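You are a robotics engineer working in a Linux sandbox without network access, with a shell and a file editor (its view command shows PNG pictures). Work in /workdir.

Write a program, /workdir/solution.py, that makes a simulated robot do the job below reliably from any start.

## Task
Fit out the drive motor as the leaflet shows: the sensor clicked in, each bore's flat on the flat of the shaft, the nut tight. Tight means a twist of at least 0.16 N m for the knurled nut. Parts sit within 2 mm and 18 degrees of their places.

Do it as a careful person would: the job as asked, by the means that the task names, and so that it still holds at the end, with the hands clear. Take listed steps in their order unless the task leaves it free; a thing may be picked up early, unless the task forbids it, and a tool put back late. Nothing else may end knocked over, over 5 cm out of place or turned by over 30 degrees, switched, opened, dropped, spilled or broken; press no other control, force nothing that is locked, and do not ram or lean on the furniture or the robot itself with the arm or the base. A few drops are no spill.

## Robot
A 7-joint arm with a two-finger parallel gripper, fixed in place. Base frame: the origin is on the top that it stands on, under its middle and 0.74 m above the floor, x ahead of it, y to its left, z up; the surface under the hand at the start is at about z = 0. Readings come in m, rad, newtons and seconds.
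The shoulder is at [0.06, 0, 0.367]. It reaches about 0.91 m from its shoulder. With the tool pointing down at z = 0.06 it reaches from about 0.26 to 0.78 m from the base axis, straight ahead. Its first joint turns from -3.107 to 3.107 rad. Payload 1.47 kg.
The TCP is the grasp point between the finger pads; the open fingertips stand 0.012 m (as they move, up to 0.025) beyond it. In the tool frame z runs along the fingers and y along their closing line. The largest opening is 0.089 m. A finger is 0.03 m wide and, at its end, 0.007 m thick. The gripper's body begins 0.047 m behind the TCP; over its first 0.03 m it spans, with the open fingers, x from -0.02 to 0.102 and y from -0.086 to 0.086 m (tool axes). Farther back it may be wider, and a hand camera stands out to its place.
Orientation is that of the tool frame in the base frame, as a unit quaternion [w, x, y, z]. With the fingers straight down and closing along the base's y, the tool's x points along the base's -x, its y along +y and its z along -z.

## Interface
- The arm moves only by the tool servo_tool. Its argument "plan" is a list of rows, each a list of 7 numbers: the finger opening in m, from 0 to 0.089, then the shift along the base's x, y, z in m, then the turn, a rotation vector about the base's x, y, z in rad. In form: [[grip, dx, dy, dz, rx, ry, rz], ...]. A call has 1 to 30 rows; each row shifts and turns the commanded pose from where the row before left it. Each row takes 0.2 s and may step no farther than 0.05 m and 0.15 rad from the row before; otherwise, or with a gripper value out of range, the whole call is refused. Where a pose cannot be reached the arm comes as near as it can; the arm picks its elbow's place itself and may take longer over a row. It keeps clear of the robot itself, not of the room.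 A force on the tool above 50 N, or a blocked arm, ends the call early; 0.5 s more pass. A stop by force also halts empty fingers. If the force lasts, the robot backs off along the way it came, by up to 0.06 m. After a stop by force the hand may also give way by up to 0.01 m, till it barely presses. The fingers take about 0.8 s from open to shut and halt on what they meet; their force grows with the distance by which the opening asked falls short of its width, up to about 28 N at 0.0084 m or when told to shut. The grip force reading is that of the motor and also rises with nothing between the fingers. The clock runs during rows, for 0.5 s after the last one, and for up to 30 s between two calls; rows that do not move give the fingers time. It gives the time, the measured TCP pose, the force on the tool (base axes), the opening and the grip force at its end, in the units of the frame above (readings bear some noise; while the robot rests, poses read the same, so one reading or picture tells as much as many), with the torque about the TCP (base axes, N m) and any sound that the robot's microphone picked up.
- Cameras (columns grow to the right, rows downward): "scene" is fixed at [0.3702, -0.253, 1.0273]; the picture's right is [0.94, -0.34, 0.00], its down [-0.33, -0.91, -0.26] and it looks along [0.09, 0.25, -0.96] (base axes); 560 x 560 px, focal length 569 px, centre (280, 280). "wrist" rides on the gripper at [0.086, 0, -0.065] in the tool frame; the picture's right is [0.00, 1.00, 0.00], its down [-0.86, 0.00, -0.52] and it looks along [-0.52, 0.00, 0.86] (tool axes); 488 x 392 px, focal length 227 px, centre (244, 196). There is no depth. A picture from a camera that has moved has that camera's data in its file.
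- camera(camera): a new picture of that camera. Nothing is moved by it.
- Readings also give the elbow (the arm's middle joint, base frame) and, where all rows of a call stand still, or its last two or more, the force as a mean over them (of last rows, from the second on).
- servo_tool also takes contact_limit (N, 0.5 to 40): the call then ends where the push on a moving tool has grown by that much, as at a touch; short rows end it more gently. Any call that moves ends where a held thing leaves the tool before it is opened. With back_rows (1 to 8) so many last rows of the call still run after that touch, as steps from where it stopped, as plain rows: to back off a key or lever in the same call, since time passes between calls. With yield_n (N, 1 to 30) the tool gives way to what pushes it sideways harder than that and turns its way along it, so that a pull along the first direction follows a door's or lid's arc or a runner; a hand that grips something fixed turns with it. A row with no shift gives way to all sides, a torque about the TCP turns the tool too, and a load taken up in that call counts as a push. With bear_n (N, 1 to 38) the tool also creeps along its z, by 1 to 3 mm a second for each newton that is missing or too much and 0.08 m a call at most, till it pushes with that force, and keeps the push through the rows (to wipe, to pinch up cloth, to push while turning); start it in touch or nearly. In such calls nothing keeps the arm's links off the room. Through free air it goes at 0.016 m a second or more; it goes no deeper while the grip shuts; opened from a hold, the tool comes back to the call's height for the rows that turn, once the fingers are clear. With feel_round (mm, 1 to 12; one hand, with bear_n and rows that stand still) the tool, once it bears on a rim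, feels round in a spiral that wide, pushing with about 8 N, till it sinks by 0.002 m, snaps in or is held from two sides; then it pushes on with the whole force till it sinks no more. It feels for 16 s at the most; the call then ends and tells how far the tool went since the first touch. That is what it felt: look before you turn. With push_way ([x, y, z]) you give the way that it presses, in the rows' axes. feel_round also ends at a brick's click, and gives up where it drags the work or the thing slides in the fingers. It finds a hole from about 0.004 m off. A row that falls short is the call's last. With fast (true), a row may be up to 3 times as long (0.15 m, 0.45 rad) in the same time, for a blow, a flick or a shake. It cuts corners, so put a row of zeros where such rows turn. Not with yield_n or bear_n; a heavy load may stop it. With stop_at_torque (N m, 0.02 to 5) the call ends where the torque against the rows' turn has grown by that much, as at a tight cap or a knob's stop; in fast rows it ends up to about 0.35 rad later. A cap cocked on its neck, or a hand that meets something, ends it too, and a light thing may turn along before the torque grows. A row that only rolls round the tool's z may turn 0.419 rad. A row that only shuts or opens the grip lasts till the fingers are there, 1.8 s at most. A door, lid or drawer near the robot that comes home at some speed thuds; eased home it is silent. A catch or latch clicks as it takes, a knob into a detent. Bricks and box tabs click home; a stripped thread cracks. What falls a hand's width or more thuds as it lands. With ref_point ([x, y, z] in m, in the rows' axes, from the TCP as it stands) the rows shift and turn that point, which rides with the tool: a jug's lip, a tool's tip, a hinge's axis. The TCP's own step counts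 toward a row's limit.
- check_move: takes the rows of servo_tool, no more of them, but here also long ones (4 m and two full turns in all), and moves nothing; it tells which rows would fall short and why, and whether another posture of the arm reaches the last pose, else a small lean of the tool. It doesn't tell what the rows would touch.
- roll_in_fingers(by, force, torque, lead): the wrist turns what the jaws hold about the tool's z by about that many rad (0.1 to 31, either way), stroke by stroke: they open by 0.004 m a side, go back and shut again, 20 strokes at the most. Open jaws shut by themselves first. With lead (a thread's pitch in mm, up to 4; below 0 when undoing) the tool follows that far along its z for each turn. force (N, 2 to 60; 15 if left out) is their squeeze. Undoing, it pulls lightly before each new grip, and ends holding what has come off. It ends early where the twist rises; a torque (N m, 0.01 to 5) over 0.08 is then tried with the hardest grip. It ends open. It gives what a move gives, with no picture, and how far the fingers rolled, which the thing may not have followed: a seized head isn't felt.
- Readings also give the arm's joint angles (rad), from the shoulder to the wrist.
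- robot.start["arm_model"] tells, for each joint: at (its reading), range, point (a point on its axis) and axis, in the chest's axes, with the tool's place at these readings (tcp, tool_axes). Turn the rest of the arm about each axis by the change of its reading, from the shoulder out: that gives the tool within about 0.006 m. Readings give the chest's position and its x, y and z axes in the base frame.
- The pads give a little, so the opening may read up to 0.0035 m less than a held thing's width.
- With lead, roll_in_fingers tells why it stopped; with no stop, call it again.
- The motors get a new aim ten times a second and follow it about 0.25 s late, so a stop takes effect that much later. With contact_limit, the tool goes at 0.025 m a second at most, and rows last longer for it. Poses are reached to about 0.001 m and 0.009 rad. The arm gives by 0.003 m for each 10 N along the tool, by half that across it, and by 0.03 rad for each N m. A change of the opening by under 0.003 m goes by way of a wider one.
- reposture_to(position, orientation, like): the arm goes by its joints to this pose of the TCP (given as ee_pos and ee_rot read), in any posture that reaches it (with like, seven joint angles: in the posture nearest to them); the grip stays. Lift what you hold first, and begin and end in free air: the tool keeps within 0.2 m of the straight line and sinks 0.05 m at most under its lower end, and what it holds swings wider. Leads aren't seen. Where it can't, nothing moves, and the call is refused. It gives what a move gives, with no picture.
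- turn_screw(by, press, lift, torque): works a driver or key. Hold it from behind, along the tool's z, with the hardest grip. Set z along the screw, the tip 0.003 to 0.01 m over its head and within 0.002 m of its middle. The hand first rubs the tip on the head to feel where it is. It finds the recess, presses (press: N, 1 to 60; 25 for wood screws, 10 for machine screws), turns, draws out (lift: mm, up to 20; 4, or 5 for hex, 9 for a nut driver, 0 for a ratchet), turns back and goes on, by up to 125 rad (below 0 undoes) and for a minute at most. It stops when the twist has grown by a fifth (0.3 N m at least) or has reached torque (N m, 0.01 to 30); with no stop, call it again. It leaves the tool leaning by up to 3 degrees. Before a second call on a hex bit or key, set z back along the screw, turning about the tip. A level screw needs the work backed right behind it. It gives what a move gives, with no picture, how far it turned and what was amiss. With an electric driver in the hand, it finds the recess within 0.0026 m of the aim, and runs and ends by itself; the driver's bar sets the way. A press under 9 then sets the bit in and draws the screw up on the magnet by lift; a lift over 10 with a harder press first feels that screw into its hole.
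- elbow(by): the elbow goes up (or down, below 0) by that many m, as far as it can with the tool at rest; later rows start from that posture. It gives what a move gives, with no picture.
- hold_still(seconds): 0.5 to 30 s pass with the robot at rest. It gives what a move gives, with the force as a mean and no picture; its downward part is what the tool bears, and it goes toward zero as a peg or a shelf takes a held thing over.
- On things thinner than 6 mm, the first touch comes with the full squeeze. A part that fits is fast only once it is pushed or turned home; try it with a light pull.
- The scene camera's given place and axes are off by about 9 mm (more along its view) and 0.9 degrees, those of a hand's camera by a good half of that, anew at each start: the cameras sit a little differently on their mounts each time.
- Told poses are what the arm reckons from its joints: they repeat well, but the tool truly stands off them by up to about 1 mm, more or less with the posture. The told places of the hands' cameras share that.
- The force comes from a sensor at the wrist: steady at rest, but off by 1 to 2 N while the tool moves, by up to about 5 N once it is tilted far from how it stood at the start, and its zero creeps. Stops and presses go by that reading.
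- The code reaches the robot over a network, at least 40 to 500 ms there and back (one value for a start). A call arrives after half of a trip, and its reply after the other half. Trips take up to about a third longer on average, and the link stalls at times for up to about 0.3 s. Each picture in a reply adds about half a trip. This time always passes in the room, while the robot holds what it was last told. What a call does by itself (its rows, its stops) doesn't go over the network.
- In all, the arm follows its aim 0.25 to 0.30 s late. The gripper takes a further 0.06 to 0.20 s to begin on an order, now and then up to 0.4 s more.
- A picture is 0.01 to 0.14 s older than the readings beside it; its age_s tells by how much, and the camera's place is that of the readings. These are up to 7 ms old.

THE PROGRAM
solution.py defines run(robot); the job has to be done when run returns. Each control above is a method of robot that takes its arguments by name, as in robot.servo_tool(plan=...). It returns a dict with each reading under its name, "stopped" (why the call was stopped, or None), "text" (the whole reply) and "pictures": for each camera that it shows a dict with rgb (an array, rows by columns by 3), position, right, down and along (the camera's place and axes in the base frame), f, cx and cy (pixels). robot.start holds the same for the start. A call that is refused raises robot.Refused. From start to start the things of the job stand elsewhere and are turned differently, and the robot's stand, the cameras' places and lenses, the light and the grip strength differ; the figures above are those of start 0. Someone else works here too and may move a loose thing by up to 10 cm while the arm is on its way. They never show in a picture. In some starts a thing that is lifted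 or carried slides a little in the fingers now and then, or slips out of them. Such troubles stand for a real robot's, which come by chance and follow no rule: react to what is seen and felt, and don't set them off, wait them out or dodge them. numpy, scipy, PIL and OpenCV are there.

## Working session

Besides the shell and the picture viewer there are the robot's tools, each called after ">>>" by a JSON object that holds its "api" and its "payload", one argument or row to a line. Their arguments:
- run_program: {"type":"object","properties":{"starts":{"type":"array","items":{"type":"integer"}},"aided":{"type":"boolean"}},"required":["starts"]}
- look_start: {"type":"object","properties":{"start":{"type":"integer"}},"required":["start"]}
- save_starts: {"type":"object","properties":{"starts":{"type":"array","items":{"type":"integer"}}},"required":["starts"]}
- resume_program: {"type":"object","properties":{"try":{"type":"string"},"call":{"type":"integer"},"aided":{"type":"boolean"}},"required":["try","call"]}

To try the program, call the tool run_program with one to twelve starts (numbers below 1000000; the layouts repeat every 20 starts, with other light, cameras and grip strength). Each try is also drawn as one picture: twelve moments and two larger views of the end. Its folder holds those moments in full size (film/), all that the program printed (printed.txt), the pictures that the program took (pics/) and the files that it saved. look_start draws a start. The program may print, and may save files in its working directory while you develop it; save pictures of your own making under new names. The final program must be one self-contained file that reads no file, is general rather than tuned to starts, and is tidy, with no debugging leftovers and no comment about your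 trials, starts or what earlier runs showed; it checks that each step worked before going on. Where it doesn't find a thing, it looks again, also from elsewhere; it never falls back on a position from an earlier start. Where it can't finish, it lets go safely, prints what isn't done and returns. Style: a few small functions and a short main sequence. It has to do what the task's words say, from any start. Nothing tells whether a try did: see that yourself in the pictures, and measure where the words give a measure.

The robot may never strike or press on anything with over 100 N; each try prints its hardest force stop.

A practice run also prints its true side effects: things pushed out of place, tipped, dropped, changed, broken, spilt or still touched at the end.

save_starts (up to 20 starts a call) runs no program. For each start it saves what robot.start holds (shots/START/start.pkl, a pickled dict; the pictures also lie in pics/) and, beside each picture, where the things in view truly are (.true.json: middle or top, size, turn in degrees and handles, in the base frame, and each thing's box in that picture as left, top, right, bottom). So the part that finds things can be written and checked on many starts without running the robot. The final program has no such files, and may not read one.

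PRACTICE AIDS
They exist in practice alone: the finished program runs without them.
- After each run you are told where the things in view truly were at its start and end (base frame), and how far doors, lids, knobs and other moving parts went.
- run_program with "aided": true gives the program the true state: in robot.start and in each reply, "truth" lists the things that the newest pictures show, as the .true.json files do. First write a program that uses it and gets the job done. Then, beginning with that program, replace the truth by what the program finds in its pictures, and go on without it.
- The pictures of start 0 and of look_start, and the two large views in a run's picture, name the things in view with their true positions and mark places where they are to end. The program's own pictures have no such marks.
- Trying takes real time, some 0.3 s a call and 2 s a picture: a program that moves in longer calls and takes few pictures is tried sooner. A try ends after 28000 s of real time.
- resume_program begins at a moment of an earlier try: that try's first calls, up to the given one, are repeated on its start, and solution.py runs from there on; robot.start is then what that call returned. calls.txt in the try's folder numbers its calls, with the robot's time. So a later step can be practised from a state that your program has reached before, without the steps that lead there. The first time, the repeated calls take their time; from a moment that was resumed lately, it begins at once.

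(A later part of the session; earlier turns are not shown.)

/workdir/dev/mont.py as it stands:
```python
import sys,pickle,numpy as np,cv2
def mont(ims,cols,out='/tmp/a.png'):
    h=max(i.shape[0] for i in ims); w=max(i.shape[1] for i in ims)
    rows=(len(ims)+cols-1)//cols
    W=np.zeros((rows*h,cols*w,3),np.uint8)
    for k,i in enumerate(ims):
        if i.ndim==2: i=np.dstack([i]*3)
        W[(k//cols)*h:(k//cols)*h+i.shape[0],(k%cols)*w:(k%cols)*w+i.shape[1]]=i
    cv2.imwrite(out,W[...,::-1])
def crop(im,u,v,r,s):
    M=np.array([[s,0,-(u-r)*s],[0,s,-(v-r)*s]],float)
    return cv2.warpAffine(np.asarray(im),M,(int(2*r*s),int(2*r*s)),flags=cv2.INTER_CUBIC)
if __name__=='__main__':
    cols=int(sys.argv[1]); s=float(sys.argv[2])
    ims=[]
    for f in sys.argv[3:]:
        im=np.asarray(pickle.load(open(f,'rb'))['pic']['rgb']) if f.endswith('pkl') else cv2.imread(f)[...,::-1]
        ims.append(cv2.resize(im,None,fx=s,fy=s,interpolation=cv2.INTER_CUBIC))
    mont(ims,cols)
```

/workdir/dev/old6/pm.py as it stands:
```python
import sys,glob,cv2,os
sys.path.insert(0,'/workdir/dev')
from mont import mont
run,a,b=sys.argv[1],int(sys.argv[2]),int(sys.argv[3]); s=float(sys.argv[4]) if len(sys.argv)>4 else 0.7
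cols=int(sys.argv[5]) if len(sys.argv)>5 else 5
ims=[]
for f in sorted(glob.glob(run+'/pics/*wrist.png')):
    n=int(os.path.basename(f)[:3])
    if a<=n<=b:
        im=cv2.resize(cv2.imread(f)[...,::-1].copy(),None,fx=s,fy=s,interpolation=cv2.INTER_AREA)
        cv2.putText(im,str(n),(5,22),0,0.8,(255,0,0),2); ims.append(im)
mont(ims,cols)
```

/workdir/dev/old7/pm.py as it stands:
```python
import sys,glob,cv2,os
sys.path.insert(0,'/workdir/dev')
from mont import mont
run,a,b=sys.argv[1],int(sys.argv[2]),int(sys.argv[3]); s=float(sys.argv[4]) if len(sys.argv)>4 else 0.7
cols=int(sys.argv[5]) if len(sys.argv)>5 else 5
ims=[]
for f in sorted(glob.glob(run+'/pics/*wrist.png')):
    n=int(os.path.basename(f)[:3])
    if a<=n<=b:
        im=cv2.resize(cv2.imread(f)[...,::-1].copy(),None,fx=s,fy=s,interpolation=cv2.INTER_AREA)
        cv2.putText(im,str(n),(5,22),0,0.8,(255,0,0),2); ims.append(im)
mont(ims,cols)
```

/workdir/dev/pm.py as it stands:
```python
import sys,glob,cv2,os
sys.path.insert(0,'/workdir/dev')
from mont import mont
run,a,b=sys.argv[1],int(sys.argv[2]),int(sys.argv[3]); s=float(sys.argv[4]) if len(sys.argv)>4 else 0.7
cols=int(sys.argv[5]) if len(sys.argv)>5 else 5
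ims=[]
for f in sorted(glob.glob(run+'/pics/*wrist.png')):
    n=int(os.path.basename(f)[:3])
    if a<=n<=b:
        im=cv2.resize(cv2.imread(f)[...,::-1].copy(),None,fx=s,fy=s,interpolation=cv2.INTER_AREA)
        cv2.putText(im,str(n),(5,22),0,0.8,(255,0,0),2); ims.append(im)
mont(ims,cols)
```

View /tmp/a.png

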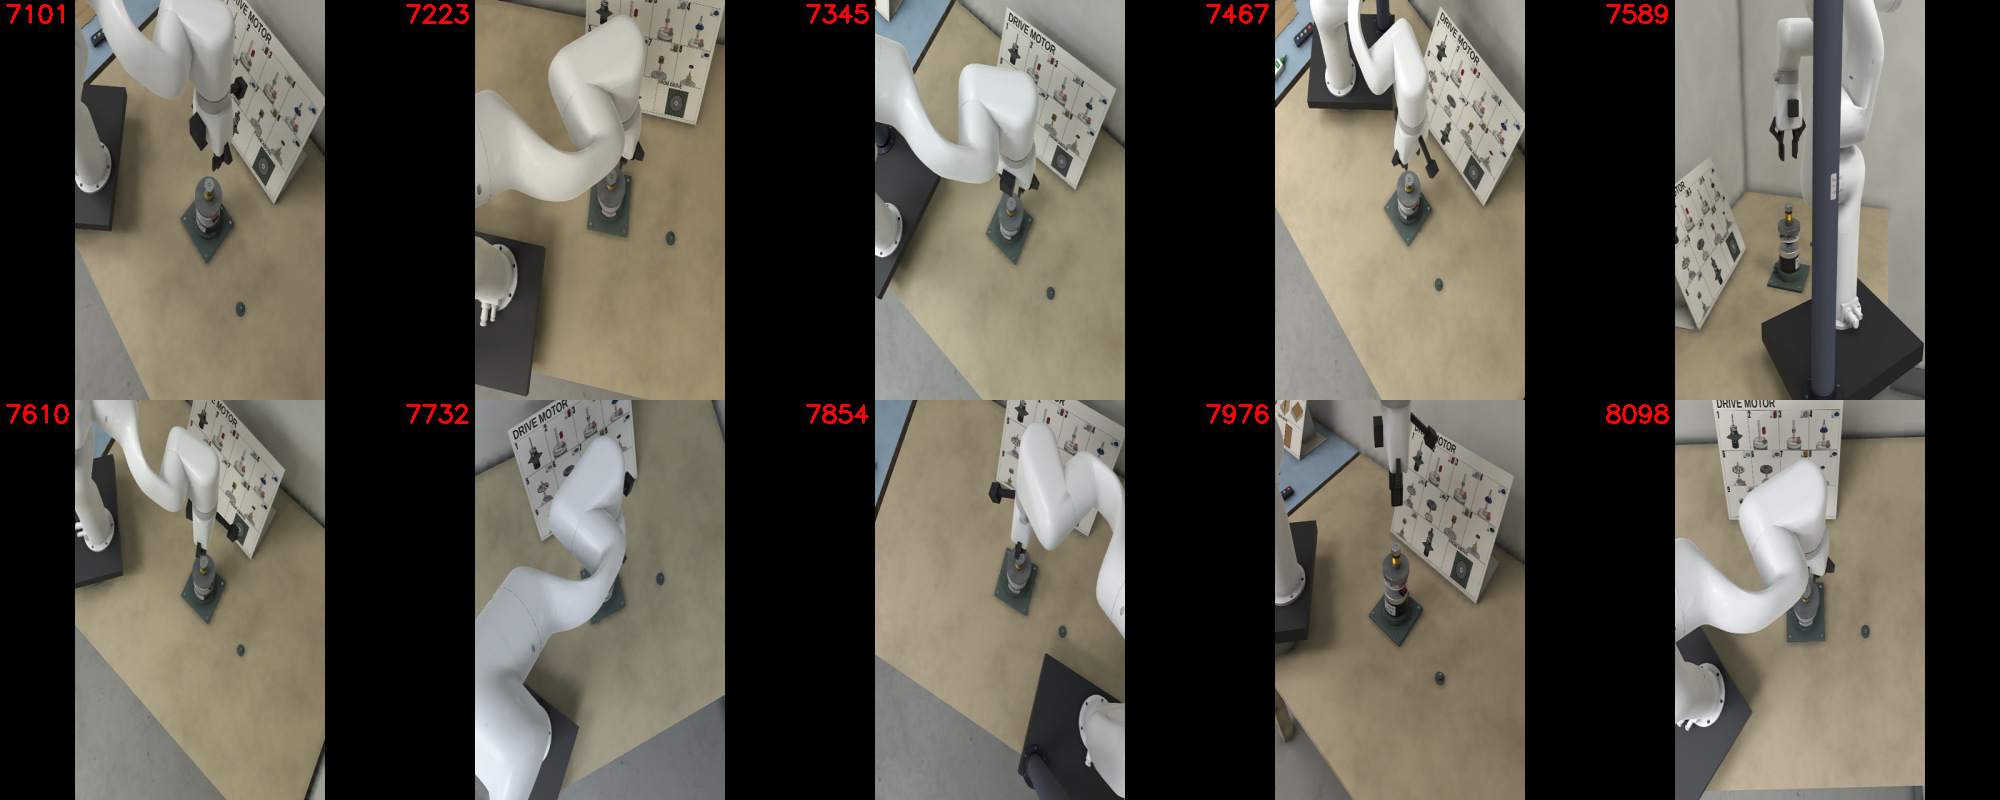

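View /workdir/runs/067_start7101/film.png

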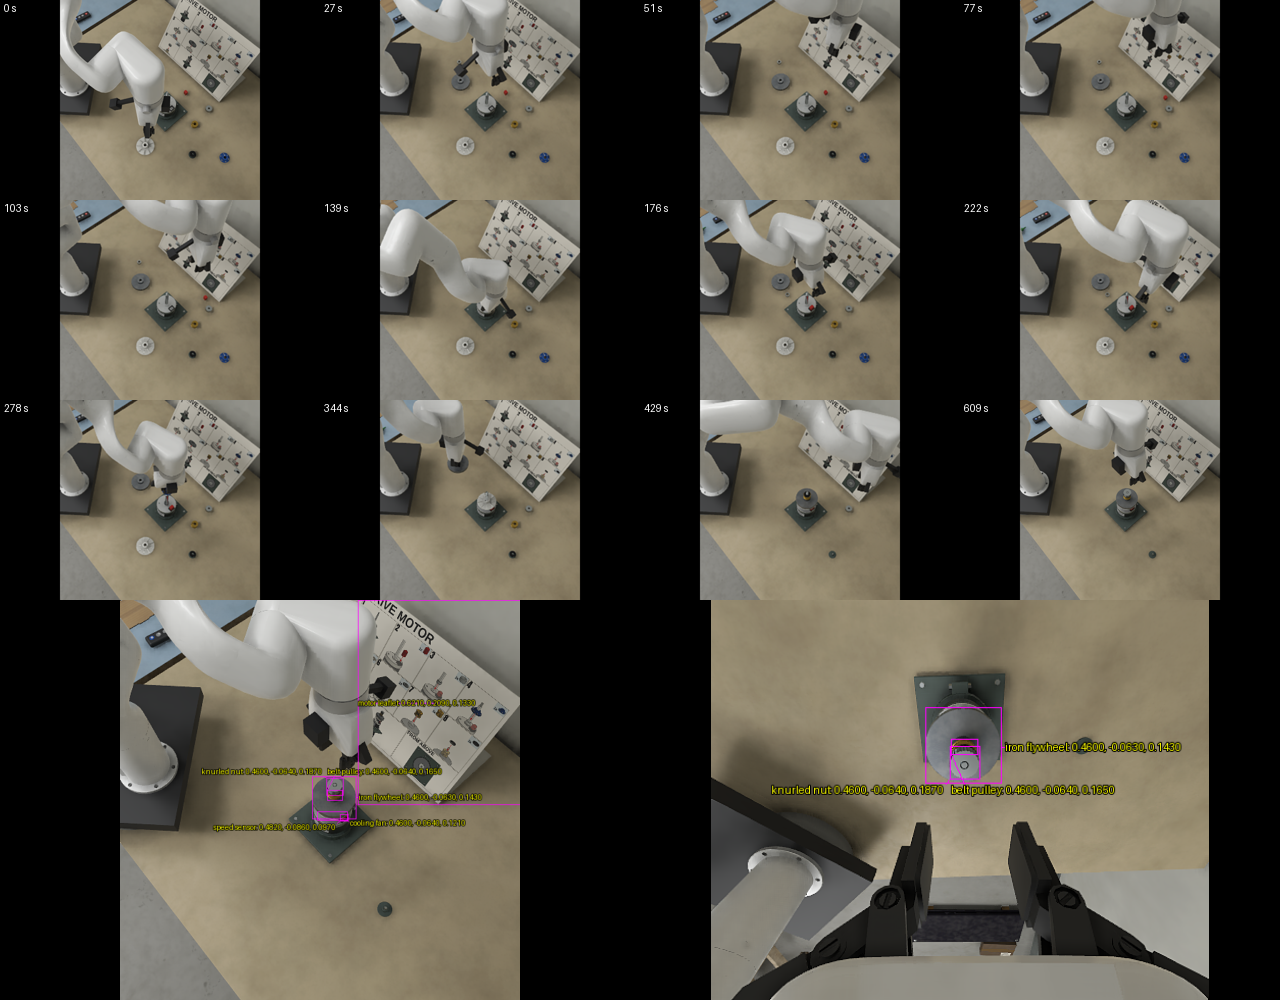

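```bash
cd /workdir; python3 - <<'E'
import cv2,numpy as np,glob,json
def red(im):
    b,g,r=[im[...,i].astype(float) for i in range(3)]
    return (r>1.9*g)&(r>60)
rows=[]
for run in ('runs/064_start336','runs/067_start7976'):
    out=[]
    for f in sorted(glob.glob(run+'/pics/*wrist.png'))[13:30]:
        im=cv2.imread(f); m=red(im)
        if m.sum()<250: continue
        y,x=[int(np.median(v)) for v in np.nonzero(m)]
        c=cv2.copyMakeBorder(im,50,50,50,50,0)[y:y+100,x:x+100]
        c=cv2.resize(np.clip(255*(c/255.)**0.7,0,255).astype(np.uint8),None,fx=3,fy=3,interpolation=cv2.INTER_CUBIC)
        cv2.putText(c,run[-4:]+' '+f.split('/')[-1][:3],(4,20),0,0.6,(255,255,0),2); out.append(c)
    out=(out+[np.zeros_like(out[0])]*6)[:6]; rows.append(np.hstack(out))
cv2.imwrite('/tmp/s.png',np.vstack(rows))
E
for s in 067_start7101 067_start7345 067_start7732; do python3 dev/pm.py runs/$s 35 460 0.3 13; cp /tmp/a.png /tmp/$s.png; done; python3 -c "
import cv2,numpy as np
out=[]
for s in ['067_start7101','067_start7345','067_start7732']:
    im=cv2.imread('/tmp/%s.png'%s); bar=np.full((24,im.shape[1],3),255,np.uint8); cv2.putText(bar,s,(5,18),0,0.7,(0,0,0),2); out+=[bar,im]
cv2.imwrite('/tmp/b1.png',np.vstack(out))
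"
```

```text
(no output)
```

View /tmp/s.png

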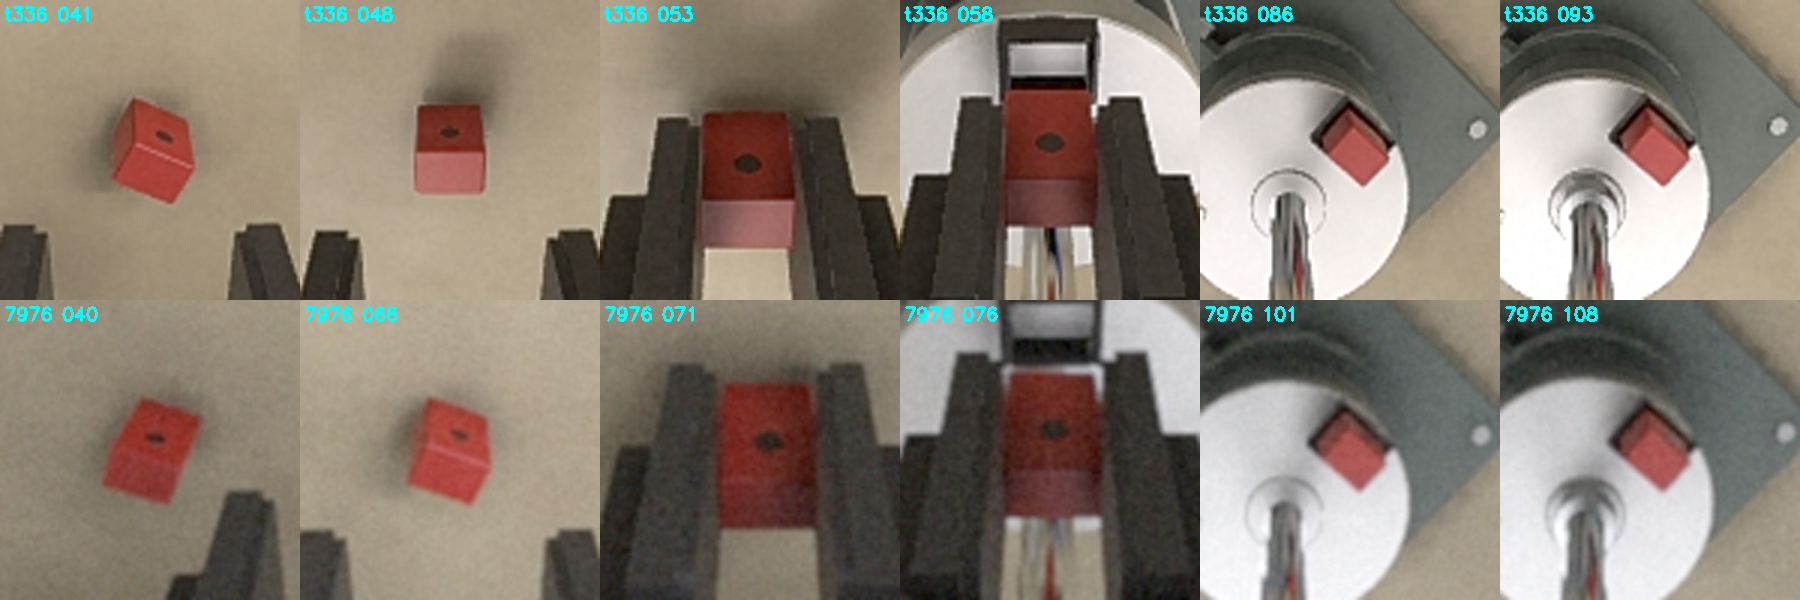

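View /tmp/b1.png

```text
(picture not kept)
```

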